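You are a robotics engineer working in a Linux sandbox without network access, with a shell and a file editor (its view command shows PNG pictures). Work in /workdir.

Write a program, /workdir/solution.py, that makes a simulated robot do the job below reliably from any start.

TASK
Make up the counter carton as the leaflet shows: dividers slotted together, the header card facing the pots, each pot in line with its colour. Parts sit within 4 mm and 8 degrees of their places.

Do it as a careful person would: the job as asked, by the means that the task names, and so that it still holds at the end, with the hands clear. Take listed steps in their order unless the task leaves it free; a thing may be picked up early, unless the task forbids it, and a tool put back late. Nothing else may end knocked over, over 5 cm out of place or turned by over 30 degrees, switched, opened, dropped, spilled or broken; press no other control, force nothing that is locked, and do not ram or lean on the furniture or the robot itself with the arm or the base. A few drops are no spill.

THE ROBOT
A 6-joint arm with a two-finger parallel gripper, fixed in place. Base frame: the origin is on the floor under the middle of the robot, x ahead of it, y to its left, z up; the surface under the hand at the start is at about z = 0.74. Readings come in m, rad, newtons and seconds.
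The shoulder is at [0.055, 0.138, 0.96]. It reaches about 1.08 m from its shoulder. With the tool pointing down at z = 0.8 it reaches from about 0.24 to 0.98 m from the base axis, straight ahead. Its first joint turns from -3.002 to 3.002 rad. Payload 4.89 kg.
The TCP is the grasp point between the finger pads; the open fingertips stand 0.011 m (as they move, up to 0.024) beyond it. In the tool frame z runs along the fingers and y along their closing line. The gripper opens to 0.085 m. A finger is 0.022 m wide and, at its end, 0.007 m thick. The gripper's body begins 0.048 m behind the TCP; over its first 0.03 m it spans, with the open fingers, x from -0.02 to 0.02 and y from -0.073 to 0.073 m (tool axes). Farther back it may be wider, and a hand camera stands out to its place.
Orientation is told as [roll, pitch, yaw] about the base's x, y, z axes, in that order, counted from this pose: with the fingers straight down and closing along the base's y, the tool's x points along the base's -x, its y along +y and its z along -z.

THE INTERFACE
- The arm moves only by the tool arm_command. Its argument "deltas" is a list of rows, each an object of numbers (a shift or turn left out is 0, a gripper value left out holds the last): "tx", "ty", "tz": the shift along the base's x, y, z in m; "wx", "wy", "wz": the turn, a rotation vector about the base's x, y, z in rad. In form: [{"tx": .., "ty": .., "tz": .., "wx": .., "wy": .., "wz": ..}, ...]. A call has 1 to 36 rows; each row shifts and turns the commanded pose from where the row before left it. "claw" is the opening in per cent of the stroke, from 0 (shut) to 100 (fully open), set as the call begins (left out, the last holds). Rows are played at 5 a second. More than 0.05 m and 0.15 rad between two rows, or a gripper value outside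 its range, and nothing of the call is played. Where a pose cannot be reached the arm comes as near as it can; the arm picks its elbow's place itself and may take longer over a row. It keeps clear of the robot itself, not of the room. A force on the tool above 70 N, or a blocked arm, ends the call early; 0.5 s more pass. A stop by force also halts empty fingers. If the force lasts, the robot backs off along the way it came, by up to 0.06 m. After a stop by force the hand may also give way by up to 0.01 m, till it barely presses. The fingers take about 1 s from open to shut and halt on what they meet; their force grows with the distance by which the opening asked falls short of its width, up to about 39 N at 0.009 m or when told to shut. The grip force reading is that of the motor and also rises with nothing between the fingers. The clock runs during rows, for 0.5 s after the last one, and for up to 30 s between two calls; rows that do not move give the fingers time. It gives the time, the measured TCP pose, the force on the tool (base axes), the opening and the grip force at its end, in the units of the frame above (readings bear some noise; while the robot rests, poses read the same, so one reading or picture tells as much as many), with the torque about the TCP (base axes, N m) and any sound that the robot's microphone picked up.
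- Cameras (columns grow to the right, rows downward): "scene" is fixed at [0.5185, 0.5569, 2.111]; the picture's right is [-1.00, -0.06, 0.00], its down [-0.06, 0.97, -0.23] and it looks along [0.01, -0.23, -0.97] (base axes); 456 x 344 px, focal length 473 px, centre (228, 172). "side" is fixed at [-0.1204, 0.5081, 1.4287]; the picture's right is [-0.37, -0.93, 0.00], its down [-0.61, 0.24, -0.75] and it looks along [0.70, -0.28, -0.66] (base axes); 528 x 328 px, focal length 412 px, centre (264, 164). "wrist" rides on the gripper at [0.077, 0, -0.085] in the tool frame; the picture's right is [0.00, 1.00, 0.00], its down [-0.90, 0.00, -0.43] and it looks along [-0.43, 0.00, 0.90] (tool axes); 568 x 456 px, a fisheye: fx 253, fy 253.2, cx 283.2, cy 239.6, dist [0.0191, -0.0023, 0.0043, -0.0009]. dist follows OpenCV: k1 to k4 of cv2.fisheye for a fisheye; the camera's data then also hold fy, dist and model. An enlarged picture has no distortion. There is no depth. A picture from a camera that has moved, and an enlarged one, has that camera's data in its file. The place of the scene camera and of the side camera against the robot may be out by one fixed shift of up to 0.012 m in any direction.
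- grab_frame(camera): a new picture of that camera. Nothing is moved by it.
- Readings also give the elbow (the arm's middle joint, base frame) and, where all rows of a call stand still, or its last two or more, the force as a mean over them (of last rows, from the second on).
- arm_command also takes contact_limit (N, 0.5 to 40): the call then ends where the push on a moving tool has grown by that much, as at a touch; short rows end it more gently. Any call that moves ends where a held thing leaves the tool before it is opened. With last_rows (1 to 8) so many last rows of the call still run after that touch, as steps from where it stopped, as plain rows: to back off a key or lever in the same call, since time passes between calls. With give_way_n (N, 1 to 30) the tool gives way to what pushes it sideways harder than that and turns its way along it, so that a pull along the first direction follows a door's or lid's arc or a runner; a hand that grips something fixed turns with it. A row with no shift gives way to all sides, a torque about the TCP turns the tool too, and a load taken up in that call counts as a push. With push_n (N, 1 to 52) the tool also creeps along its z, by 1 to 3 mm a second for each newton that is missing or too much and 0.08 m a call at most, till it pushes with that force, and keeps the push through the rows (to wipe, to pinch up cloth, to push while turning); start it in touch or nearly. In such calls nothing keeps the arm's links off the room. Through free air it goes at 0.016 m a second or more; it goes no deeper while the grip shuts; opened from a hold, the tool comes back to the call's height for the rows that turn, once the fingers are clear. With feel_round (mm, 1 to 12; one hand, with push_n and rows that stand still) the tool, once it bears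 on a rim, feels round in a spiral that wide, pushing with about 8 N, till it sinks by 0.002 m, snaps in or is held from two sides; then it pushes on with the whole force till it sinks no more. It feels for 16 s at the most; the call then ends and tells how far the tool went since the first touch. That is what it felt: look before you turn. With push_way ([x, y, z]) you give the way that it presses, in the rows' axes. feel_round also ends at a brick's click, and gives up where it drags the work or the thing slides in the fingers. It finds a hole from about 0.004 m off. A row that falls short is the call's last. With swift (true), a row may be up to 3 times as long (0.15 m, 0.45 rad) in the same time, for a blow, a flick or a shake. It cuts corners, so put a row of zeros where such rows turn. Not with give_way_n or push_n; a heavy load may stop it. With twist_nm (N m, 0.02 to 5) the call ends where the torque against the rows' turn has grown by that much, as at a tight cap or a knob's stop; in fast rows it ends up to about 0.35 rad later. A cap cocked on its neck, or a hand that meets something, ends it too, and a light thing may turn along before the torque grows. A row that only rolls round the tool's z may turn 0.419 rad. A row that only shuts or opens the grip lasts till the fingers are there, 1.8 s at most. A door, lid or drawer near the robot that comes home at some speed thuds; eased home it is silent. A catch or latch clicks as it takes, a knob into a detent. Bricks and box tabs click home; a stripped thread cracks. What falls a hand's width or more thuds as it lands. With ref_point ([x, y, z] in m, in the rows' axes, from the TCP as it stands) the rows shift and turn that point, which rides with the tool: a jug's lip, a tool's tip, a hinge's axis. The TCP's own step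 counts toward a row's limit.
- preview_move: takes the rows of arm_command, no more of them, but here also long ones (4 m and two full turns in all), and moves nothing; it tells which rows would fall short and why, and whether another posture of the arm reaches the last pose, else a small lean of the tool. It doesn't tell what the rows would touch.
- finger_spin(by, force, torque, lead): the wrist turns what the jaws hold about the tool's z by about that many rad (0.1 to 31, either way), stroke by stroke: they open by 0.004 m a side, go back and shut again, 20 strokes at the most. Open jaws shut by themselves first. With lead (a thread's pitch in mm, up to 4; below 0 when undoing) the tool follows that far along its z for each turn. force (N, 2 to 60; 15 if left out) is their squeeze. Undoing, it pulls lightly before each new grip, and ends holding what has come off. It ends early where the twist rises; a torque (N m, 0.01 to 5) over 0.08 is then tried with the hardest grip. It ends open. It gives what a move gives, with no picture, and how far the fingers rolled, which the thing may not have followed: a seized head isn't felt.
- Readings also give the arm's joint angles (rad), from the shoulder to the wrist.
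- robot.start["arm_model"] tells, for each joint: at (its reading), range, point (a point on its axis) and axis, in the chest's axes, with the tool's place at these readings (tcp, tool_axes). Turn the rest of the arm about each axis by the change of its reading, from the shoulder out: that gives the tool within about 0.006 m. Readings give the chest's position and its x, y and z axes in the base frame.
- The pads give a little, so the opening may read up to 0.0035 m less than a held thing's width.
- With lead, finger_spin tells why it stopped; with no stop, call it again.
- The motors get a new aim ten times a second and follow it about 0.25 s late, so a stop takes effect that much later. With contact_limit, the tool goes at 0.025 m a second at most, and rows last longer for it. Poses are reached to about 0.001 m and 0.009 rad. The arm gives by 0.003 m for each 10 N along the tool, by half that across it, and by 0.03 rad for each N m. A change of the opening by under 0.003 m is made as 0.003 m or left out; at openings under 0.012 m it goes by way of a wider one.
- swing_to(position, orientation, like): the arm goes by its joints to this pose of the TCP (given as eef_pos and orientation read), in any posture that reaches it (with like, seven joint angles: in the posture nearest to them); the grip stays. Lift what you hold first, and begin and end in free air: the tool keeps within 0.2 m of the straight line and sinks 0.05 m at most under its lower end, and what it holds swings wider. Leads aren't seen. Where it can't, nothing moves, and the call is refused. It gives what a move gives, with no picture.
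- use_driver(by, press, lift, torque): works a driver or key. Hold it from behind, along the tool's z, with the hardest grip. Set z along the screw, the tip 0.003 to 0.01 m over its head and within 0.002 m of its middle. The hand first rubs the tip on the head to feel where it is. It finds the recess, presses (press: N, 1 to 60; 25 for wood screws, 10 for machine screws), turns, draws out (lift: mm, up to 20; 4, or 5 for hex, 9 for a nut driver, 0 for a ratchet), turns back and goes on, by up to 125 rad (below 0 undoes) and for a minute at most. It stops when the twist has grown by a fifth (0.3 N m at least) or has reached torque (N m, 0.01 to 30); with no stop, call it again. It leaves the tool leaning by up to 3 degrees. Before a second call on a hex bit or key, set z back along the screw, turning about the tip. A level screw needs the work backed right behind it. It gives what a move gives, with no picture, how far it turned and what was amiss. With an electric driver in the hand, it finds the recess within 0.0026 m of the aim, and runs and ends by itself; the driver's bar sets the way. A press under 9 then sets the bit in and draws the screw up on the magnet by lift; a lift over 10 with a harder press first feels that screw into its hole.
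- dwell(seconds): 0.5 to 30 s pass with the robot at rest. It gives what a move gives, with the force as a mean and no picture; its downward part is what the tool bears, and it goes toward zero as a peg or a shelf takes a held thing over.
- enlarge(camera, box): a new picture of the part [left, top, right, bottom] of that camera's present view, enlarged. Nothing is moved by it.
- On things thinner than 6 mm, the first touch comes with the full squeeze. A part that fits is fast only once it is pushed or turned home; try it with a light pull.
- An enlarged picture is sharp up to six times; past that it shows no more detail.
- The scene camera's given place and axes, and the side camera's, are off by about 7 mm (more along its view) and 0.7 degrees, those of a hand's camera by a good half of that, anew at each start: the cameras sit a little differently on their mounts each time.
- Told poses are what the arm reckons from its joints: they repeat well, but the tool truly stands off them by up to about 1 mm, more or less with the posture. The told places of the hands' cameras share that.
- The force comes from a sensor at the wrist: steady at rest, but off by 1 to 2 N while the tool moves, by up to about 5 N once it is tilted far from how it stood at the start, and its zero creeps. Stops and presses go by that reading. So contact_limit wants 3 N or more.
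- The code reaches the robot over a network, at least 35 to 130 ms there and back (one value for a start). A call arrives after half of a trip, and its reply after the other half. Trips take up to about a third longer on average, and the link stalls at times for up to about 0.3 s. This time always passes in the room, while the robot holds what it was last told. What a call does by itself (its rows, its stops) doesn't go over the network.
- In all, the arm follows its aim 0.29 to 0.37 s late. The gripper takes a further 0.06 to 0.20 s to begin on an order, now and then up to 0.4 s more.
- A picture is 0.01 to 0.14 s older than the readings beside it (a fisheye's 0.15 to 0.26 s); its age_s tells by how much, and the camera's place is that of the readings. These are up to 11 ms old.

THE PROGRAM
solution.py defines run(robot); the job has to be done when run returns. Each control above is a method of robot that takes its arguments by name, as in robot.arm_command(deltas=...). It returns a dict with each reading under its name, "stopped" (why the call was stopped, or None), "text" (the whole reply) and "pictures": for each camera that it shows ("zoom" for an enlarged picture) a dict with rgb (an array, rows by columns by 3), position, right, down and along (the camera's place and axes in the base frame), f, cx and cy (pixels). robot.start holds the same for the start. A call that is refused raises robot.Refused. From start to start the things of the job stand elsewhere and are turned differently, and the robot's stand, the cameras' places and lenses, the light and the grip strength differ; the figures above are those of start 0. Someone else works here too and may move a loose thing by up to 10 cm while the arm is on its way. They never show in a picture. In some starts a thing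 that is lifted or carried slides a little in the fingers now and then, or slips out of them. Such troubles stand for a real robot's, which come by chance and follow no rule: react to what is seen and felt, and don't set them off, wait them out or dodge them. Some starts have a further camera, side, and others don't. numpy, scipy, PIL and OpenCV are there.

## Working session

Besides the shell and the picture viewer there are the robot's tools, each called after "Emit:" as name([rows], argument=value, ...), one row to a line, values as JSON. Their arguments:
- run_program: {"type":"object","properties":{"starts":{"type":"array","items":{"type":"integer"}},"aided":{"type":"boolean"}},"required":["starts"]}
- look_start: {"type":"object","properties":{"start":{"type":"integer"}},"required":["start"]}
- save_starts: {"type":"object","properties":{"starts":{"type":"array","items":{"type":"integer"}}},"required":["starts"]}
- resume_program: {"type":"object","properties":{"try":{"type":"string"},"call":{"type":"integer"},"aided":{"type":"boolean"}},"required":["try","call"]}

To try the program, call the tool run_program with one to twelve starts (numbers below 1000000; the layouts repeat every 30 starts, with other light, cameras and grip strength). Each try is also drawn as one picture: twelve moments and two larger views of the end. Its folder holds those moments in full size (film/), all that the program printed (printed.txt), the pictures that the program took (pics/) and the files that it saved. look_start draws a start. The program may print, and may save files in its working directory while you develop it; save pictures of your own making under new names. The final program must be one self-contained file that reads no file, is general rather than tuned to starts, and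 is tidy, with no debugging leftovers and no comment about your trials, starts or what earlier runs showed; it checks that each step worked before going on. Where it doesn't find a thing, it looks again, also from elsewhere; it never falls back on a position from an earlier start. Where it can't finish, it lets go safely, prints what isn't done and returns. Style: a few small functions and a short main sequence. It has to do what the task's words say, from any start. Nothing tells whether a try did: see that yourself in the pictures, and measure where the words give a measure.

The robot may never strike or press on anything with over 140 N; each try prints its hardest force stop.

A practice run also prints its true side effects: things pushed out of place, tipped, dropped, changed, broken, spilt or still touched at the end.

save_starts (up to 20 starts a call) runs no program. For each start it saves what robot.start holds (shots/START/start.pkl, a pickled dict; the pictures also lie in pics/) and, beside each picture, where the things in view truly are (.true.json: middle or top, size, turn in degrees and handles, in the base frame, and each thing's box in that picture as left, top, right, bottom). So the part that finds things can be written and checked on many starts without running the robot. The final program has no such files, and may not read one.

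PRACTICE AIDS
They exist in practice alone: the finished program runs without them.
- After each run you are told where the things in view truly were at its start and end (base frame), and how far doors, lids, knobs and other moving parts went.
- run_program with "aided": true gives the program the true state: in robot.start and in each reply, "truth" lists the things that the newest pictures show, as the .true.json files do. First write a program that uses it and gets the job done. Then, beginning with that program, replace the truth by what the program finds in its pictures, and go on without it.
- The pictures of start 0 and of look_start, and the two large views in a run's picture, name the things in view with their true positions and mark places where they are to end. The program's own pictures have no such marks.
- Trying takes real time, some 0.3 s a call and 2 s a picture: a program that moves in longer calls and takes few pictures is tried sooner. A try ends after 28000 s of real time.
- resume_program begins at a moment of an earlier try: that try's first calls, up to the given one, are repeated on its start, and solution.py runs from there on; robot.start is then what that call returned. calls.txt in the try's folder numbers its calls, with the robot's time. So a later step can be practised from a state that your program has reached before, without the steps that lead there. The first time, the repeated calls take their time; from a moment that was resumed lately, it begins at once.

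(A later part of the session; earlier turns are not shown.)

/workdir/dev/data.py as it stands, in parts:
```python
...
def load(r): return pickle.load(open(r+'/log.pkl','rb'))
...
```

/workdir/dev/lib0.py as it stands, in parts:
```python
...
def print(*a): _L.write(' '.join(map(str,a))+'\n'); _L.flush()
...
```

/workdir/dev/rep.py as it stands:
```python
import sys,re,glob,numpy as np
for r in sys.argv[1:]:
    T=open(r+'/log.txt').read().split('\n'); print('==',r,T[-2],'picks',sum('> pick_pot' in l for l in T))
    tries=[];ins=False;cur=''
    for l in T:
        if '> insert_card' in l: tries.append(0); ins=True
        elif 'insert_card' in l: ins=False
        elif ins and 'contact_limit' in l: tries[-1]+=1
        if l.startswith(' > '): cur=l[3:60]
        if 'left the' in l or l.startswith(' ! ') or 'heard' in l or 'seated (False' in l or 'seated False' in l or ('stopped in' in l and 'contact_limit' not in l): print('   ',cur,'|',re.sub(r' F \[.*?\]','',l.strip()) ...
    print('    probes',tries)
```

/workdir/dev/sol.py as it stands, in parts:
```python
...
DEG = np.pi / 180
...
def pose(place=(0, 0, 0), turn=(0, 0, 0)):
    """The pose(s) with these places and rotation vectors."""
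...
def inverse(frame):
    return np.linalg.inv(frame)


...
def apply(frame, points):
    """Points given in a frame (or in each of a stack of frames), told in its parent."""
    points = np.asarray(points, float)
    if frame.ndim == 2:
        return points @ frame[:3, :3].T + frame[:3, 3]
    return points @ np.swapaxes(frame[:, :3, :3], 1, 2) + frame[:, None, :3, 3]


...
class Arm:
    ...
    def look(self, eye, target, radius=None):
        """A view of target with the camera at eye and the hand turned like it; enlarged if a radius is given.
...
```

Emit:
run_program(starts=[49,51,53,54,55,57,58,59,80,73], aided=true)

```text
start 49: the program ran to its end; ended at 1093 s after 604 calls; force stops 0; side effects: none; picture: runs/030_start49/film.png
truly, at the start (base frame, m): long divider middle [0.392, 0.442, 0.768], turned -135.0 degrees; short divider middle [0.428, 0.407, 0.768], turned -135.0 degrees; long divider middle [0.322, 0.513, 0.768], turned -135.0 degrees; short divider middle [0.357, 0.477, 0.768], turned -135.0 degrees; red bolt pot middle [0.884, 0.234, 0.759], turned -50.0 degrees; red bolt pot middle [0.85, 0.103, 0.779], turned -70.0 degrees; red bolt pot middle [0.447, 0.221, 0.779], turned 125.0 degrees; blue nut pot middle [0.752, 0.083, 0.779], turned -77.0 degrees; blue nut pot middle [0.684, 0.11, 0.779], turned 67.0 degrees; blue nut pot middle [0.564, 0.068, 0.779], turned -4.0 degrees; yellow washer pot middle [0.542, 0.139, 0.779], turned 170.0 degrees; yellow washer pot middle [0.593, -0.013, 0.779], turned -24.0 degrees; yellow washer pot middle [0.783, -0.083, 0.759], turned 44.0 degrees; header card middle [0.284, 0.55, 0.811], turned 45.0 degrees; counter carton middle [0.554, 0.321, 0.774], turned -45.0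 degrees; carton kit board middle [0.52, 0.286, 0.754], turned -45.0 degrees
truly, at the end (base frame, m): long divider middle [0.569, 0.335, 0.772], turned 135.0 degrees; short divider middle [0.572, 0.298, 0.772], turned -135.0 degrees; long divider middle [0.536, 0.301, 0.772], turned 135.0 degrees; short divider middle [0.532, 0.337, 0.772], turned -135.0 degrees; red bolt pot middle [0.945, 0.263, 0.759], turned -64.0 degrees; red bolt pot middle [0.513, 0.358, 0.783], turned -29.0 degrees; red bolt pot middle [0.547, 0.391, 0.783], turned 143.0 degrees; blue nut pot middle [0.752, 0.083, 0.779], turned -77.0 degrees; blue nut pot middle [0.684, 0.11, 0.779], turned 67.0 degrees; blue nut pot middle [0.564, 0.068, 0.779], turned -4.0 degrees; yellow washer pot middle [0.542, 0.139, 0.779], turned 170.0 degrees; yellow washer pot middle [0.593, -0.013, 0.779], turned -24.0 degrees; yellow washer pot middle [0.783, -0.083, 0.759], turned 44.0 degrees; header card middle [0.357, 0.624, 0.811], turned 45.0 degrees
Stopped: not every pot is in its cell. Not done: the pots, the header card.

start 51: the program ran to its end; ended at 1010 s after 570 calls; force stops 0; side effects: none; picture: runs/030_start51/film.png
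truly, at the start (base frame, m): long divider middle [0.534, 0.442, 0.768], turned -135.0 degrees; short divider middle [0.569, 0.407, 0.768], turned -135.0 degrees; long divider middle [0.463, 0.513, 0.768], turned -135.0 degrees; short divider middle [0.499, 0.477, 0.768], turned -135.0 degrees; red bolt pot middle [0.846, 0.084, 0.779], turned -123.0 degrees; red bolt pot middle [0.831, -0.087, 0.779], turned 132.0 degrees; red bolt pot middle [0.616, 0.206, 0.779], turned -77.0 degrees; blue nut pot middle [0.844, 0.29, 0.779], turned -26.0 degrees; blue nut pot middle [0.71, 0.008, 0.779], turned -54.0 degrees; blue nut pot middle [0.73, 0.147, 0.779], turned 38.0 degrees; yellow washer pot middle [1.0, 0.148, 0.779], turned -101.0 degrees; yellow washer pot middle [0.96, 0.218, 0.779], turned -107.0 degrees; yellow washer pot middle [1.013, 0.013, 0.759], turned 43.0 degrees; header card middle [0.426, 0.55, 0.811], turned 45.0 degrees
truly, at the end (base frame, m): long divider middle [0.71, 0.335, 0.772], turned 135.0 degrees; short divider middle [0.713, 0.299, 0.772], turned -135.0 degrees; long divider middle [0.677, 0.302, 0.772], turned 135.0 degrees; short divider middle [0.673, 0.338, 0.772], turned -135.0 degrees; red bolt pot middle [0.655, 0.357, 0.783], turned -93.0 degrees; red bolt pot middle [0.621, 0.324, 0.783], turned 174.0 degrees; red bolt pot middle [0.688, 0.391, 0.783], turned -53.0 degrees; blue nut pot middle [0.726, 0.351, 0.783], turned -8.0 degrees; blue nut pot middle [0.66, 0.286, 0.783], turned 12.0 degrees; blue nut pot middle [0.694, 0.318, 0.783], turned 51.0 degrees; yellow washer pot middle [0.766, 0.313, 0.783], turned -74.0 degrees; yellow washer pot middle [0.733, 0.28, 0.783], turned -111.0 degrees; yellow washer pot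 middle [0.7, 0.246, 0.783], turned 149.0 degrees; header card middle [0.746, 0.371, 0.815], turned -45.0 degrees; counter carton middle [0.696, 0.321, 0.774], turned -45.0 degrees; carton kit board middle [0.661, 0.286, 0.754], turned -45.0 degrees
The carton is made up.

start 53: the program ran to its end; ended at 946 s after 518 calls; force stops 0; side effects: none; picture: runs/030_start53/film.png
truly, at the start (base frame, m): long divider middle [0.463, 0.371, 0.768], turned -135.0 degrees; short divider middle [0.499, 0.336, 0.768], turned -135.0 degrees; long divider middle [0.392, 0.442, 0.768], turned -135.0 degrees; short divider middle [0.428, 0.407, 0.768], turned -135.0 degrees; red bolt pot middle [0.659, -0.051, 0.779], turned -142.0 degrees; red bolt pot middle [0.777, 0.045, 0.779], turned 159.0 degrees; red bolt pot middle [0.636, 0.057, 0.779], turned 98.0 degrees; blue nut pot middle [0.911, 0.024, 0.779], turned 108.0 degrees; blue nut pot middle [0.532, 0.088, 0.779], turned -25.0 degrees; blue nut pot middle [0.795, 0.172, 0.779], turned -40.0 degrees; yellow washer pot middle [0.593, 0.112, 0.779], turned 51.0 degrees; yellow washer pot middle [0.876, -0.042, 0.779], turned 92.0 degrees; yellow washer pot middle [0.956, 0.156, 0.758], turned -47.0 degrees; header card middle [0.355, 0.479, 0.811], turned 45.0 degrees; carton kit board middle [0.59, 0.216, 0.754], turned -45.0 degrees; counter carton middle [0.625, 0.25, 0.774], turned -45.0 degrees
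truly, at the end (base frame, m): long divider middle [0.639, 0.264, 0.772], turned 135.0 degrees; short divider middle [0.642, 0.228, 0.772], turned -135.0 degrees; long divider middle [0.606, 0.231, 0.772], turned 135.0 degrees; short divider middle [0.603, 0.267, 0.772], turned -135.0 degrees; red bolt pot middle [0.584, 0.287, 0.783], turned -94.0 degrees; red bolt pot middle [0.551, 0.254, 0.783], turned -90.0 degrees; red bolt pot middle [0.618, 0.32, 0.783], turned 137.0 degrees; blue nut pot middle [0.59, 0.214, 0.783], turned 120.0 degrees; blue nut pot middle [0.623, 0.248, 0.783], turned -14.0 degrees; blue nut pot middle [0.656, 0.281, 0.783], turned -16.0 degrees; yellow washer pot middle [0.695, 0.242, 0.783], turned 63.0 degrees; yellow washer pot middle [0.629, 0.175, 0.783], turned 106.0 degrees; yellow washer pot middle [0.662, 0.209, 0.783], turned -173.0 degrees; header card middle [0.675, 0.301, 0.815], turned -45.0 degrees; counter carton middle [0.625, 0.25, 0.774], turned -45.0 degrees; carton kit board middle [0.59, 0.216, 0.754], turned -45.0 degrees
The carton is made up.

start 54: the program ran to its end; ended at 737 s after 399 calls; force stops 0; side effects: none; picture: runs/030_start54/film.png
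truly, at the start (base frame, m): long divider middle [0.428, 0.407, 0.768], turned -135.0 degrees; short divider middle [0.463, 0.371, 0.768], turned -135.0 degrees; long divider middle [0.357, 0.477, 0.768], turned -135.0 degrees; short divider middle [0.392, 0.442, 0.768], turned -135.0 degrees; red bolt pot middle [0.702, 0.09, 0.779], turned 28.0 degrees; red bolt pot middle [0.76, 0.258, 0.779], turned 150.0 degrees; red bolt pot middle [0.375, 0.285, 0.779], turned 166.0 degrees; blue nut pot middle [0.697, -0.045, 0.779], turned 10.0 degrees; blue nut pot middle [0.829, 0.206, 0.779], turned -121.0 degrees; blue nut pot middle [0.773, 0.153, 0.779], turned -132.0 degrees; yellow washer pot middle [0.794, -0.028, 0.779], turned 109.0 degrees; yellow washer pot middle [0.71, 0.208, 0.779], turned 132.0 degrees; yellow washer pot middle [0.588, 0.029, 0.779], turned -157.0 degrees; header card middle [0.32, 0.515, 0.811], turned 45.0 degrees; counter carton middle [0.589, 0.285, 0.774], turned -45.0 degrees; carton kit board middle [0.555, 0.251, 0.754], turned -45.0 degrees
truly, at the end (base frame, m): long divider middle [0.604, 0.3, 0.772], turned 135.0 degrees; short divider middle [0.606, 0.264, 0.772], turned -135.0 degrees; long divider middle [0.57, 0.267, 0.772], turned 135.0 degrees; short divider middle [0.567, 0.303, 0.772], turned -135.0 degrees; red bolt pot middle [0.516, 0.289, 0.783], turned 64.0 degrees; red bolt pot middle [0.582, 0.356, 0.783], turned 171.0 degrees; red bolt pot middle [0.549, 0.323, 0.783], turned 169.0 degrees; blue nut pot middle [0.554, 0.251, 0.783], turned 106.0 degrees; blue nut pot middle [0.587, 0.283, 0.783], turned -121.0 degrees; blue nut pot middle [0.621, 0.317, 0.783], turned -69.0 degrees; yellow washer pot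 middle [0.594, 0.212, 0.783], turned 124.0 degrees; yellow washer pot middle [0.66, 0.278, 0.783], turned -168.0 degrees; yellow washer pot middle [0.627, 0.245, 0.783], turned -143.0 degrees; header card middle [0.639, 0.335, 0.815], turned -45.0 degrees; counter carton middle [0.59, 0.286, 0.774], turned -45.0 degrees; carton kit board middle [0.555, 0.251, 0.754], turned -45.0 degrees
The carton is made up.

start 55: the program ran to its end; ended at 1057 s after 558 calls; force stops 0; side effects: none; picture: runs/030_start55/film.png
truly, at the start (base frame, m): long divider middle [0.534, 0.371, 0.768], turned -135.0 degrees; short divider middle [0.569, 0.336, 0.768], turned -135.0 degrees; long divider middle [0.463, 0.442, 0.768], turned -135.0 degrees; short divider middle [0.499, 0.407, 0.768], turned -135.0 degrees; red bolt pot middle [0.797, 0.155, 0.779], turned 6.0 degrees; red bolt pot middle [0.855, 0.25, 0.779], turned -66.0 degrees; red bolt pot middle [0.741, -0.074, 0.779], turned 118.0 degrees; blue nut pot middle [0.81, -0.13, 0.779], turned 145.0 degrees; blue nut pot middle [0.596, 0.163, 0.779], turned -176.0 degrees; blue nut pot middle [0.991, 0.115, 0.779], turned -138.0 degrees; yellow washer pot middle [0.682, 0.02, 0.779], turned 85.0 degrees; yellow washer pot middle [0.89, -0.008, 0.779], turned 96.0 degrees; yellow washer pot middle [1.052, -0.021, 0.758], turned -131.0 degrees; header card middle [0.426, 0.479, 0.811], turned 45.0 degrees; carton kit board middle [0.661, 0.216, 0.754], turned -45.0 degrees; counter carton middle [0.696, 0.25, 0.774], turned -45.0 degrees
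truly, at the end (base frame, m): long divider middle [0.71, 0.264, 0.772], turned 135.0 degrees; short divider middle [0.713, 0.228, 0.772], turned -135.0 degrees; long divider middle [0.677, 0.231, 0.772], turned 135.0 degrees; short divider middle [0.673, 0.267, 0.772], turned -135.0 degrees; red bolt pot middle [0.654, 0.286, 0.783], turned 69.0 degrees; red bolt pot middle [0.688, 0.32, 0.783], turned -45.0 degrees; red bolt pot middle [0.622, 0.253, 0.783], turned 117.0 degrees; blue nut pot middle [0.659, 0.214, 0.783], turned -158.0 degrees; blue nut pot middle [0.726, 0.28, 0.783], turned -119.0 degrees; blue nut pot middle [0.694, 0.247, 0.783], turned -126.0 degrees; yellow washer pot middle [0.765, 0.242, 0.783], turned 100.0 degrees; yellow washer pot middle [0.732, 0.208, 0.783], turned 111.0 degrees; yellow washer pot middle [0.699, 0.176, 0.783], turned -20.0 degrees; header card middle [0.746, 0.301, 0.815], turned -45.0 degrees; counter carton middle [0.696, 0.25, 0.774], turned -45.0 degrees; carton kit board middle [0.661, 0.216, 0.754], turned -45.0 degrees
The carton is made up.

start 57: the program ran to its end; ended at 1003 s after 563 calls; force stops 0; side effects: none; picture: runs/030_start57/film.png
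truly, at the start (base frame, m): long divider middle [0.499, 0.336, 0.768], turned -135.0 degrees; short divider middle [0.534, 0.301, 0.768], turned -135.0 degrees; long divider middle [0.428, 0.407, 0.768], turned -135.0 degrees; short divider middle [0.463, 0.371, 0.768], turned -135.0 degrees; red bolt pot middle [0.946, 0.027, 0.779], turned -119.0 degrees; red bolt pot middle [0.877, -0.031, 0.779], turned 160.0 degrees; red bolt pot middle [0.498, 0.133, 0.779], turned -121.0 degrees; blue nut pot middle [0.797, -0.158, 0.779], turned -59.0 degrees; blue nut pot middle [0.57, 0.098, 0.779], turned 23.0 degrees; blue nut pot middle [0.876, 0.115, 0.779], turned 20.0 degrees; yellow washer pot middle [0.708, -0.002, 0.779], turned -125.0 degrees; yellow washer pot middle [1.01, -0.065, 0.759], turned 46.0 degrees; yellow washer pot middle [0.945, -0.13, 0.758], turned -135.0 degrees; header card middle [0.39, 0.444, 0.811], turned 45.0 degrees
truly, at the end (base frame, m): long divider middle [0.675, 0.229, 0.772], turned 135.0 degrees; short divider middle [0.677, 0.193, 0.772], turned -135.0 degrees; long divider middle [0.642, 0.196, 0.772], turned 135.0 degrees; short divider middle [0.638, 0.232, 0.772], turned -135.0 degrees; red bolt pot middle [0.587, 0.217, 0.783], turned -82.0 degrees; red bolt pot middle [0.62, 0.251, 0.783], turned -164.0 degrees; red bolt pot middle [0.653, 0.285, 0.783], turned -94.0 degrees; blue nut pot middle [0.625, 0.179, 0.783], turned 46.0 degrees; blue nut pot middle [0.691, 0.245, 0.783], turned 95.0 degrees; blue nut pot middle [0.658, 0.212, 0.783], turned 26.0 degrees; yellow washer pot middle [0.73, 0.206, 0.783], turned -180.0 degrees; yellow washer pot middle [0.664, 0.14, 0.783], turned 12.0 degrees; yellow washer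 pot middle [0.697, 0.174, 0.783], turned -102.0 degrees; header card middle [0.709, 0.264, 0.815], turned -45.0 degrees; counter carton middle [0.661, 0.215, 0.774], turned -45.0 degrees; carton kit board middle [0.626, 0.18, 0.754], turned -45.0 degrees
The carton is made up.

start 58: the program ran to its end; ended at 770 s after 451 calls; force stops 0; side effects: none; picture: runs/030_start58/film.png
truly, at the start (base frame, m): long divider middle [0.569, 0.336, 0.768], turned -135.0 degrees; short divider middle [0.605, 0.301, 0.768], turned -135.0 degrees; long divider middle [0.499, 0.407, 0.768], turned -135.0 degrees; short divider middle [0.534, 0.371, 0.768], turned -135.0 degrees; red bolt pot middle [0.688, -0.015, 0.779], turned 56.0 degrees; red bolt pot middle [0.802, 0.088, 0.779], turned -5.0 degrees; red bolt pot middle [0.499, 0.219, 0.779], turned -169.0 degrees; blue nut pot middle [0.867, 0.242, 0.779], turned -141.0 degrees; blue nut pot middle [0.654, 0.037, 0.779], turned 145.0 degrees; blue nut pot middle [0.808, -0.144, 0.779], turned 115.0 degrees; yellow washer pot middle [1.037, 0.062, 0.779], turned -152.0 degrees; yellow washer pot middle [0.572, 0.125, 0.779], turned -150.0 degrees; yellow washer pot middle [0.924, 0.179, 0.779], turned -66.0 degrees; header card middle [0.461, 0.444, 0.811], turned 45.0 degrees; carton kit board middle [0.697, 0.18, 0.754], turned -45.0 degrees; counter carton middle [0.731, 0.215, 0.774], turned -45.0 degrees
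truly, at the end (base frame, m): long divider middle [0.746, 0.229, 0.772], turned 135.0 degrees; short divider middle [0.748, 0.193, 0.772], turned -135.0 degrees; long divider middle [0.713, 0.195, 0.772], turned 135.0 degrees; short divider middle [0.71, 0.232, 0.772], turned -135.0 degrees; red bolt pot middle [0.659, 0.218, 0.783], turned 111.0 degrees; red bolt pot middle [0.725, 0.285, 0.783], turned 28.0 degrees; red bolt pot middle [0.691, 0.251, 0.783], turned -151.0 degrees; blue nut pot middle [0.763, 0.245, 0.783], turned -93.0 degrees; blue nut pot middle [0.731, 0.212, 0.783], turned 154.0 degrees; blue nut pot middle [0.697, 0.179, 0.783], turned 136.0 degrees; yellow washer pot middle [0.737, 0.141, 0.783], turned -145.0 degrees; yellow washer pot middle [0.77, 0.174, 0.783], turned -147.0 degrees; yellow washer pot middle [0.803, 0.207, 0.783], turned -6.0 degrees; header card middle [0.781, 0.264, 0.815], turned -45.0 degrees; counter carton middle [0.732, 0.215, 0.774], turned -45.0 degrees; carton kit board middle [0.697, 0.18, 0.754], turned -45.0 degrees
The carton is made up.

start 59: the program ran to its end; ended at 800 s after 462 calls; force stops 0; side effects: none; picture: runs/030_start59/film.png
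truly, at the start (base frame, m): long divider middle [0.534, 0.301, 0.768], turned -135.0 degrees; short divider middle [0.569, 0.265, 0.768], turned -135.0 degrees; long divider middle [0.463, 0.371, 0.768], turned -135.0 degrees; short divider middle [0.499, 0.336, 0.768], turned -135.0 degrees; red bolt pot middle [0.579, 0.032, 0.779], turned -74.0 degrees; red bolt pot middle [0.776, -0.009, 0.779], turned 92.0 degrees; red bolt pot middle [0.571, 0.128, 0.779], turned 22.0 degrees; blue nut pot middle [0.883, -0.253, 0.759], turned 42.0 degrees; blue nut pot middle [0.666, 0.315, 0.779], turned 48.0 degrees; blue nut pot middle [0.678, -0.064, 0.779], turned 46.0 degrees; yellow washer pot middle [0.882, -0.001, 0.779], turned 66.0 degrees; yellow washer pot middle [0.798, -0.18, 0.779], turned -111.0 degrees; yellow washer pot middle [0.736, -0.098, 0.779], turned 53.0 degrees; header card middle [0.426, 0.409, 0.811], turned 45.0 degrees
truly, at the end (base frame, m): long divider middle [0.71, 0.193, 0.772], turned 135.0 degrees; short divider middle [0.712, 0.157, 0.772], turned -135.0 degrees; long divider middle [0.677, 0.16, 0.772], turned 135.0 degrees; short divider middle [0.674, 0.196, 0.772], turned -135.0 degrees; red bolt pot middle [0.654, 0.215, 0.783], turned -38.0 degrees; red bolt pot middle [0.623, 0.183, 0.783], turned 128.0 degrees; red bolt pot middle [0.688, 0.249, 0.783], turned 49.0 degrees; blue nut pot middle [0.661, 0.143, 0.783], turned 120.0 degrees; blue nut pot middle [0.727, 0.21, 0.783], turned 118.0 degrees; blue nut pot middle [0.693, 0.177, 0.783], turned 72.0 degrees; yellow washer pot middle [0.766, 0.172, 0.783], turned 105.0 degrees; yellow washer pot middle [0.7, 0.105, 0.783], turned -78.0 degrees; yellow washer pot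 middle [0.732, 0.138, 0.783], turned 77.0 degrees; header card middle [0.746, 0.23, 0.815], turned -45.0 degrees; counter carton middle [0.696, 0.179, 0.774], turned -45.0 degrees; carton kit board middle [0.661, 0.145, 0.754], turned -45.0 degrees
The carton is made up.

start 80: the program ran to its end; ended at 958 s after 515 calls; force stops 0; side effects: none; picture: runs/030_start80/film.png
truly, at the start (base frame, m): long divider middle [0.534, 0.513, 0.768], turned -135.0 degrees; short divider middle [0.569, 0.477, 0.768], turned -135.0 degrees; long divider middle [0.463, 0.583, 0.768], turned -135.0 degrees; short divider middle [0.499, 0.548, 0.768], turned -135.0 degrees; red bolt pot middle [0.904, -0.026, 0.758], turned -135.0 degrees; red bolt pot middle [0.885, 0.107, 0.779], turned 83.0 degrees; red bolt pot middle [0.799, -0.006, 0.779], turned 146.0 degrees; blue nut pot middle [0.645, 0.238, 0.779], turned -101.0 degrees; blue nut pot middle [0.823, 0.231, 0.779], turned 74.0 degrees; blue nut pot middle [0.856, 0.17, 0.779], turned -160.0 degrees; yellow washer pot middle [0.846, 0.346, 0.779], turned 38.0 degrees; yellow washer pot middle [1.018, 0.306, 0.758], turned -46.0 degrees; yellow washer pot middle [0.69, 0.15, 0.779], turned -129.0 degrees; header card middle [0.426, 0.621, 0.811], turned 45.0 degrees
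truly, at the end (base frame, m): long divider middle [0.71, 0.406, 0.772], turned 135.0 degrees; short divider middle [0.712, 0.369, 0.772], turned -135.0 degrees; long divider middle [0.677, 0.372, 0.772], turned 135.0 degrees; short divider middle [0.674, 0.408, 0.772], turned -135.0 degrees; red bolt pot middle [0.621, 0.396, 0.783], turned 39.0 degrees; red bolt pot middle [0.688, 0.462, 0.783], turned 133.0 degrees; red bolt pot middle [0.654, 0.428, 0.783], turned -176.0 degrees; blue nut pot middle [0.726, 0.422, 0.783], turned -79.0 degrees; blue nut pot middle [0.693, 0.39, 0.783], turned 176.0 degrees; blue nut pot middle [0.66, 0.355, 0.783], turned -103.0 degrees; yellow washer pot middle [0.766, 0.384, 0.783], turned 50.0 degrees; yellow washer pot middle [0.699, 0.318, 0.783], turned -164.0 degrees; yellow washer pot middle [0.733, 0.351, 0.783], turned -123.0 degrees; header card middle [0.745, 0.44, 0.815], turned -45.0 degrees; counter carton middle [0.696, 0.392, 0.774], turned -45.0 degrees; carton kit board middle [0.661, 0.357, 0.754], turned -45.0 degrees
The carton is made up.

start 73: the program ran to its end; ended at 911 s after 510 calls; force stops 0; side effects: none; picture: runs/030_start73/film.png
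truly, at the start (base frame, m): long divider middle [0.534, 0.371, 0.768], turned -135.0 degrees; short divider middle [0.569, 0.336, 0.768], turned -135.0 degrees; long divider middle [0.463, 0.442, 0.768], turned -135.0 degrees; short divider middle [0.499, 0.407, 0.768], turned -135.0 degrees; red bolt pot middle [0.707, -0.044, 0.779], turned -38.0 degrees; red bolt pot middle [0.863, 0.221, 0.779], turned -127.0 degrees; red bolt pot middle [0.625, 0.091, 0.779], turned 60.0 degrees; blue nut pot middle [0.812, -0.136, 0.779], turned -140.0 degrees; blue nut pot middle [1.011, 0.173, 0.758], turned 134.0 degrees; blue nut pot middle [0.772, -0.008, 0.779], turned 100.0 degrees; yellow washer pot middle [0.895, -0.095, 0.779], turned 102.0 degrees; yellow washer pot middle [1.048, -0.029, 0.758], turned 48.0 degrees; yellow washer pot middle [0.712, 0.071, 0.779], turned -14.0 degrees; header card middle [0.426, 0.479, 0.811], turned 45.0 degrees
truly, at the end (base frame, m): long divider middle [0.71, 0.265, 0.772], turned 135.0 degrees; short divider middle [0.713, 0.229, 0.772], turned -135.0 degrees; long divider middle [0.677, 0.231, 0.772], turned 135.0 degrees; short divider middle [0.674, 0.267, 0.772], turned -135.0 degrees; red bolt pot middle [0.622, 0.254, 0.783], turned 10.0 degrees; red bolt pot middle [0.689, 0.321, 0.783], turned -106.0 degrees; red bolt pot middle [0.656, 0.287, 0.783], turned 90.0 degrees; blue nut pot middle [0.66, 0.215, 0.783], turned -116.0 degrees; blue nut pot middle [0.694, 0.248, 0.783], turned 40.0 degrees; blue nut pot middle [0.727, 0.281, 0.783], turned 176.0 degrees; yellow washer pot middle [0.733, 0.21, 0.783], turned 120.0 degrees; yellow washer pot middle [0.699, 0.176, 0.783], turned 155.0 degrees; yellow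 washer pot middle [0.766, 0.243, 0.783], turned 55.0 degrees; header card middle [0.745, 0.299, 0.815], turned -45.0 degrees; counter carton middle [0.696, 0.25, 0.774], turned -45.0 degrees; carton kit board middle [0.661, 0.216, 0.754], turned -45.0 degrees
truly, parts that move: mailer left inner wall turns from 90 (shut) to 0 (open) degrees: 0 at the start, 0 to 0 on the way, 0 at the end
The carton is made up.
```

```bash
cd /workdir && python dev/rep.py runs/030_* | cut -c1-200 | uniq -c | grep -v "probes \[1, 1, 1, 1, 1\]" | awk 'NR<6 || !/get at/' ; grep -n "move_pot" runs/030_start49/log.txt | head -12 | cut -c1-200
```

```text
      1 == runs/030_start49 clock 1093.4 picks 30
      1     move_pot (red[296.3 174.8   9.6] tilt90 s0.84 err[ 2. -1. | #210 {} [294.3 158.7 160.9] gap 0.0296 stopped in row 4: the held thing left the tool; the commande
      1     move_pot (red[296.3 174.8   9.6] tilt90 s0.84 err[ 2. -1. | ! move_pot Setback('a move was stopped')
      1     move_pot (red[363.7  58.2  29.6] tilt0 s0.93 err[ 0. -1.  | ! move_pot Setback('a pot is not where it was')
      1     move_pot (red[319.  240.5   9.6] tilt90 s0.81 err[ 2.  1. | ! move_pot Setback("the hand can't get at a red pot")
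      1     probes [1, 1, 1, 1]
      1 == runs/030_start51 clock 1010.2 picks 14
      1     pack_card (short divider, 27.50, 0) #119 | #133 {} [-149.6  -24.6   93.6] gap 0.0 stopped in row 6: the held thing left the tool; the commande
      1     pack_card (short divider, 27.50, 0) #119 | < card_seated False 0.1s
      1     move_pot (blue[ 231.7 -207.1   30.1] tilt0 s0.89 err[0. 0 | #337 {} [  90.9 -109.2  161.2] gap 0.0297 stopped in row 5: the held thing left the tool; the commande ['heard: thud']
      1     move_pot (blue[ 231.7 -207.1   30.1] tilt0 s0.89 err[0. 0 | ! move_pot Setback('a move was stopped')
      1     probes [1, 1, 0, 1, 1, 1]
      1 == runs/030_start53 clock 945.5 picks 14
      1     move_pot (red[252.  -34.2  29.9] tilt0 s0.91 err[-1. -0.  | ! move_pot Setback('a pot is not where it was')
      1 == runs/030_start54 clock 736.6 picks 9
      1 == runs/030_start55 clock 1056.7 picks 14
      1     pack_card (short divider, -27.50, 0) #134 | #148 {} [-249.7  -25.6   88.8] gap 0.0 stopped in row 5: the held thing left the tool; the commande
      1     pack_card (short divider, -27.50, 0) #134 | < card_seated False 0.1s
      1     move_pot (red[ 261.1 -191.    29.7] tilt0 s0.84 err[-0.   | ! move_pot Setback('the fingers missed a pot')
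      1     move_pot (blue[ 350.4 -184.    29.7] tilt0 s0.89 err[ 1.  | #363 {} [ 180.  -116.1  161.2] gap 0.0301 stopped in row 5: the held thing left the tool; the commande ['heard: thud']
      1     move_pot (blue[ 350.4 -184.    29.7] tilt0 s0.89 err[ 1.  | ! move_pot Setback('a move was stopped')
      1     probes [1, 1, 1, 0, 1, 1]
      1 == runs/030_start57 clock 1003.0 picks 15
      1     move_pot (yellow[ 187.9 -115.9   29.9] tilt0 s0.92 err[ 1 | #325 {} [ 187.4 -116.6  124.1] gap 0.0304 stopped in row 6: the held thing left the tool; the commande
      1     move_pot (yellow[ 187.9 -115.9   29.9] tilt0 s0.92 err[ 1 | ! move_pot Setback('a move was stopped')
      1 == runs/030_start58 clock 769.9 picks 10
      1     probes [1, 2, 1, 1, 1]
      1 == runs/030_start59 clock 800.1 picks 11
      1 == runs/030_start73 clock 911.2 picks 13
      1 == runs/030_start80 clock 958.0 picks 14
      1     move_pot (red[ 350.1 -170.3   19.2] tilt90 s0.83 err[-1.  | ! move_pot Setback('a pot is not where it was')
183: > move_pot (red[  -4.1 -142.9   29.6] tilt0 s0.91 err[ 1. -0. -0.] t0, <[-54.1  46.7  33.6] [0.  0.  0.1]>) #177
207: < move_pot [546.32 389.46 782.64] 2.1s
215: > move_pot (red[296.3 174.8   9.6] tilt90 s0.84 err[ 2. -1. -0.] t90, <[-54.   -0.3  33.6] [0.  0.  0.1]>) #200
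237: ! move_pot Setback('a move was stopped')
256: > move_pot (red[363.7  58.2  29.6] tilt0 s0.93 err[ 0. -1. -0.] t0, <[-54.   -0.3  33.6] [0.  0.  0.1]>) #223
267: ! move_pot Setback('a pot is not where it was')
286: > move_pot (red[301.1  69.8  29.6] tilt0 s0.94 err[ 1. -1. -0.] t0, <[-54.   -0.3  33.6] [0.  0.  0.1]>) #240
310: < move_pot [513.12 356.2  782.64] 1.5s
319: > move_pot (red[319.  240.5   9.6] tilt90 s0.81 err[ 2.  1. -0.] t90, <[-54.  -47.3  33.6] [0.  0.  0.1]>) #263
324: ! move_pot Setback("the hand can't get at a red pot")
343: > move_pot (red[318.6 240.4   9.6] tilt90 s0.80 err[ 1.  1. -0.] t90, <[-54.  -47.3  33.6] [0.  0.  0.1]>) #276
348: ! move_pot Setback("the hand can't get at a red pot")
```

View /workdir/runs/030_start49/film.png

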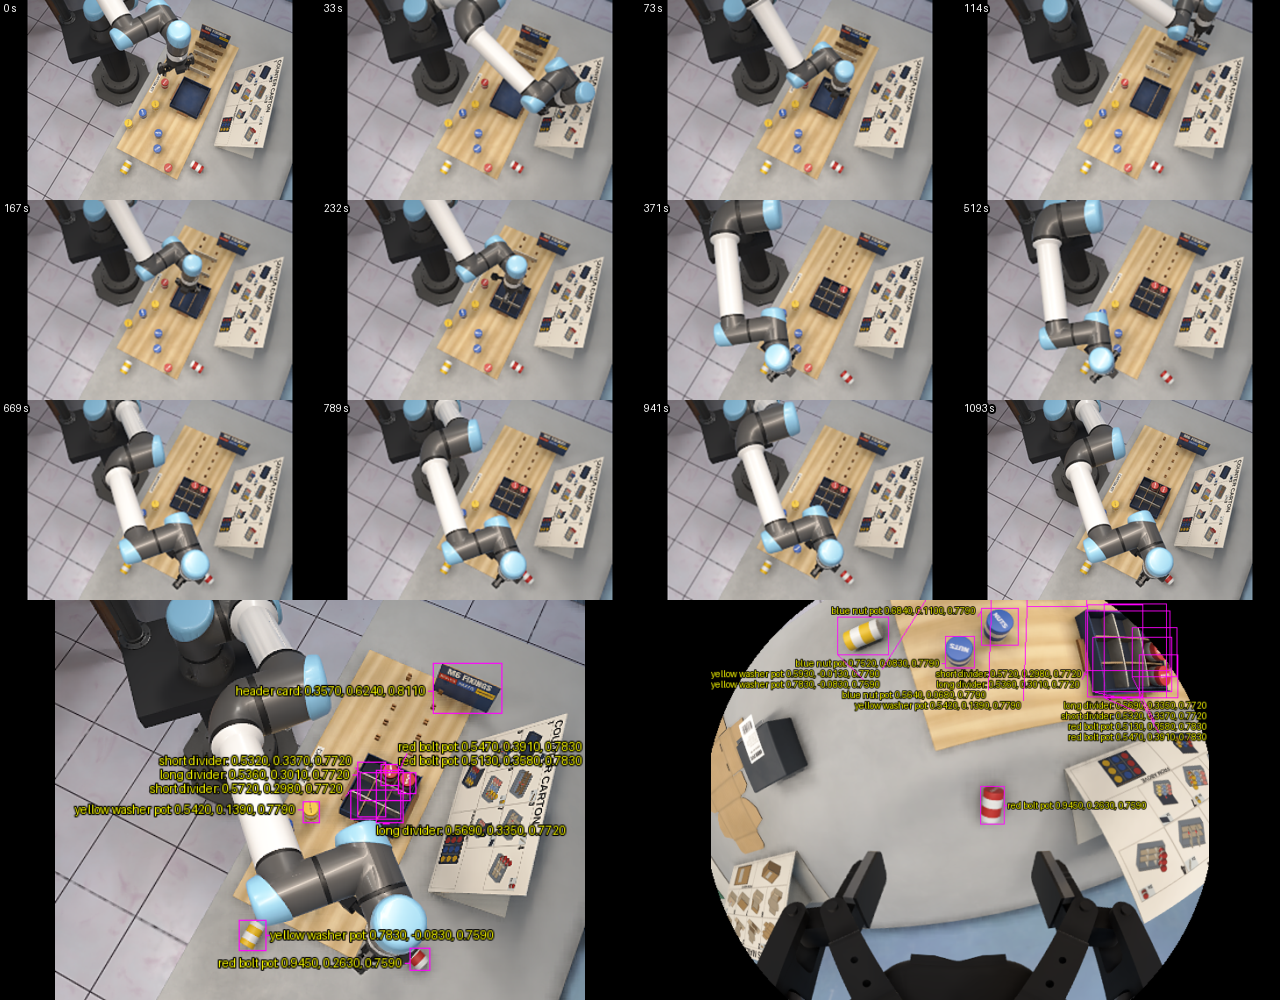

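```bash
cd /workdir/dev && cat data.py; cat > t33.py <<'E'
from data import *
from sol import *
import glob,json
np.set_printoptions(precision=0,suppress=True)
LAY=pickle.load(open('lay.pkl','rb'))
L={}
for f in glob.glob('/workdir/shots/*/pics/*.true.json')+glob.glob('/workdir/shots/*/*.true.json'):
    s=int(f.split('/')[3]); T=json.load(open(f)); T=T if isinstance(T,list) else T.get('things',T)
    for t in T:
        if 'pot' not in t['name'] and 'divider' not in t['name'] and t['name'] not in('header card','counter carton','carton kit board'): L[s%30,t['name']]=t
for f in sorted(glob.glob('/workdir/runs/0[23]*/log.pkl')):
    s=int(f.split('start')[1].split('/')[0])
    if (s%30,'done') in L: continue
    L[s%30,'done']=None
    for e in pickle.load(open(f,'rb'))['log']:
        for t in e['truth'] or []:
            if 'pot' not in t['name'] and 'divider' not in t['name'] and t['name'] not in('header card','counter carton','carton kit board'): L.setdefault((s%30,t['name']),t)
pickle.dump(L,open('others.pkl','wb'))
for (s,n),t in sorted(L.items()):
    if t:
        p=apply(inverse(pose(LAY[s][0],-45*DEG*Z)),1000*np.array(t['centre']))
        if 'carton leaflet' in n or abs(p[0])<700: print(s,n,p,t.get('size'),t.get('yaw'))
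E
python t33.py
```

```text
import pickle,glob,numpy as np,cv2
np.set_printoptions(precision=2,suppress=True,linewidth=200)
U=np.array([1,-1,0])/2**.5; V=np.array([1,1,0])/2**.5; Z=np.array([0,0,1.])
RUNS=sorted(glob.glob('/workdir/runs/009_*')+glob.glob('/workdir/runs/010_*'))
def load(r): return pickle.load(open(r+'/log.pkl','rb'))
def board(L):
    for e in L:
        for t in e['truth'] or []:
            if 'board' in t['name']:
                B=np.array(t['centre']); return (round((B@U-.015)/.05)*.05+.015)*U+(round((B@V-.02)/.05)*.05+.02)*V+.749*Z
def mont(ims,cols,out='/workdir/pics/a.png',size=None):
    if size: ims=[cv2.resize(i,size,interpolation=cv2.INTER_AREA) for i in ims]
    ims=[np.dstack([i]*3) if i.ndim==2 else i for i in ims]
    H=max(i.shape[0] for i in ims);W=max(i.shape[1] for i in ims)
    M=np.zeros(((len(ims)+cols-1)//cols*H,cols*W,3),np.uint8)
    for k,i in enumerate(ims): M[k//cols*H:k//cols*H+i.shape[0],k%cols*W:k%cols*W+i.shape[1]]=i
    cv2.imwrite(out,M[:,:,::-1])
0 carton leaflet [-54. 282. 124.] [0.42, 0.193, 0.265] -48.0
1 carton leaflet [-25. 268. 124.] [0.42, 0.193, 0.265] -41.0
2 carton leaflet [ 72. 251. 124.] [0.42, 0.193, 0.265] -44.0
3 carton leaflet [  5. 285. 124.] [0.42, 0.193, 0.265] -42.0
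4 carton leaflet [-29. 281. 124.] [0.42, 0.193, 0.265] -41.0
5 carton leaflet [-86. 260. 124.] [0.42, 0.193, 0.265] -48.0
6 carton leaflet [-85. 260. 124.] [0.42, 0.193, 0.265] -40.0
7 carton leaflet [-24. 284. 124.] [0.42, 0.193, 0.265] -57.0
8 carton leaflet [-60. 266. 124.] [0.42, 0.193, 0.265] -48.0
9 carton leaflet [ 11. 277. 124.] [0.42, 0.193, 0.265] -44.0
10 carton leaflet [ 24. 253. 124.] [0.42, 0.193, 0.265] -44.0
11 carton leaflet [ 39. 291. 124.] [0.42, 0.193, 0.265] -52.0
12 carton leaflet [-52. 294. 124.] [0.42, 0.193, 0.265] -50.0
13 carton leaflet [-61. 290. 124.] [0.42, 0.193, 0.265] -45.0
14 carton leaflet [ 43. 294. 124.] [0.42, 0.193, 0.265] -61.0
15 carton leaflet [-47. 274. 124.] [0.42, 0.193, 0.265] -48.0
16 carton leaflet [-11. 300. 124.] [0.42, 0.193, 0.265] -56.0
18 carton leaflet [ -4. 286. 124.] [0.42, 0.193, 0.265] -53.0
19 carton leaflet [-58. 276. 124.] [0.42, 0.193, 0.265] -37.0
20 carton leaflet [-83. 248. 124.] [0.42, 0.193, 0.265] -43.0
21 carton leaflet [-21. 291. 124.] [0.42, 0.193, 0.265] -33.0
23 carton leaflet [-57. 241. 124.] [0.42, 0.193, 0.265] -47.0
24 carton leaflet [-61. 282. 124.] [0.42, 0.193, 0.265] -38.0
25 carton leaflet [  0. 271. 124.] [0.42, 0.193, 0.265] -42.0
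26 carton leaflet [104. 278. 124.] [0.42, 0.193, 0.265] -45.0
27 carton leaflet [ 63. 254. 124.] [0.42, 0.193, 0.265] -47.0
28 carton leaflet [ 73. 290. 124.] [0.42, 0.193, 0.265] -55.0
29 carton leaflet [ 66. 248. 124.] [0.42, 0.193, 0.265] -45.0
```

```bash
cd /workdir/dev && cat > leaf.py <<'E'


def leaf_views(arm, site):
    target = apply(site.carton, (0, 240, 110))
    for x in (-130, 0, 130):
        eye = site.carton @ pose((x, -90, 400), 90 * DEG * Z) @ pose(turn=-35 * DEG * Y)
        arm.look(eye, target, 420)
STEPS = (("leaf", leaf_views),)
E
cat sol.py leaf.py hook.py > ../solution.py; rm -rf ../runs/00[1-8]_*/pics ../runs/01[1-9]_*/pics
```

```text
(no output)
```

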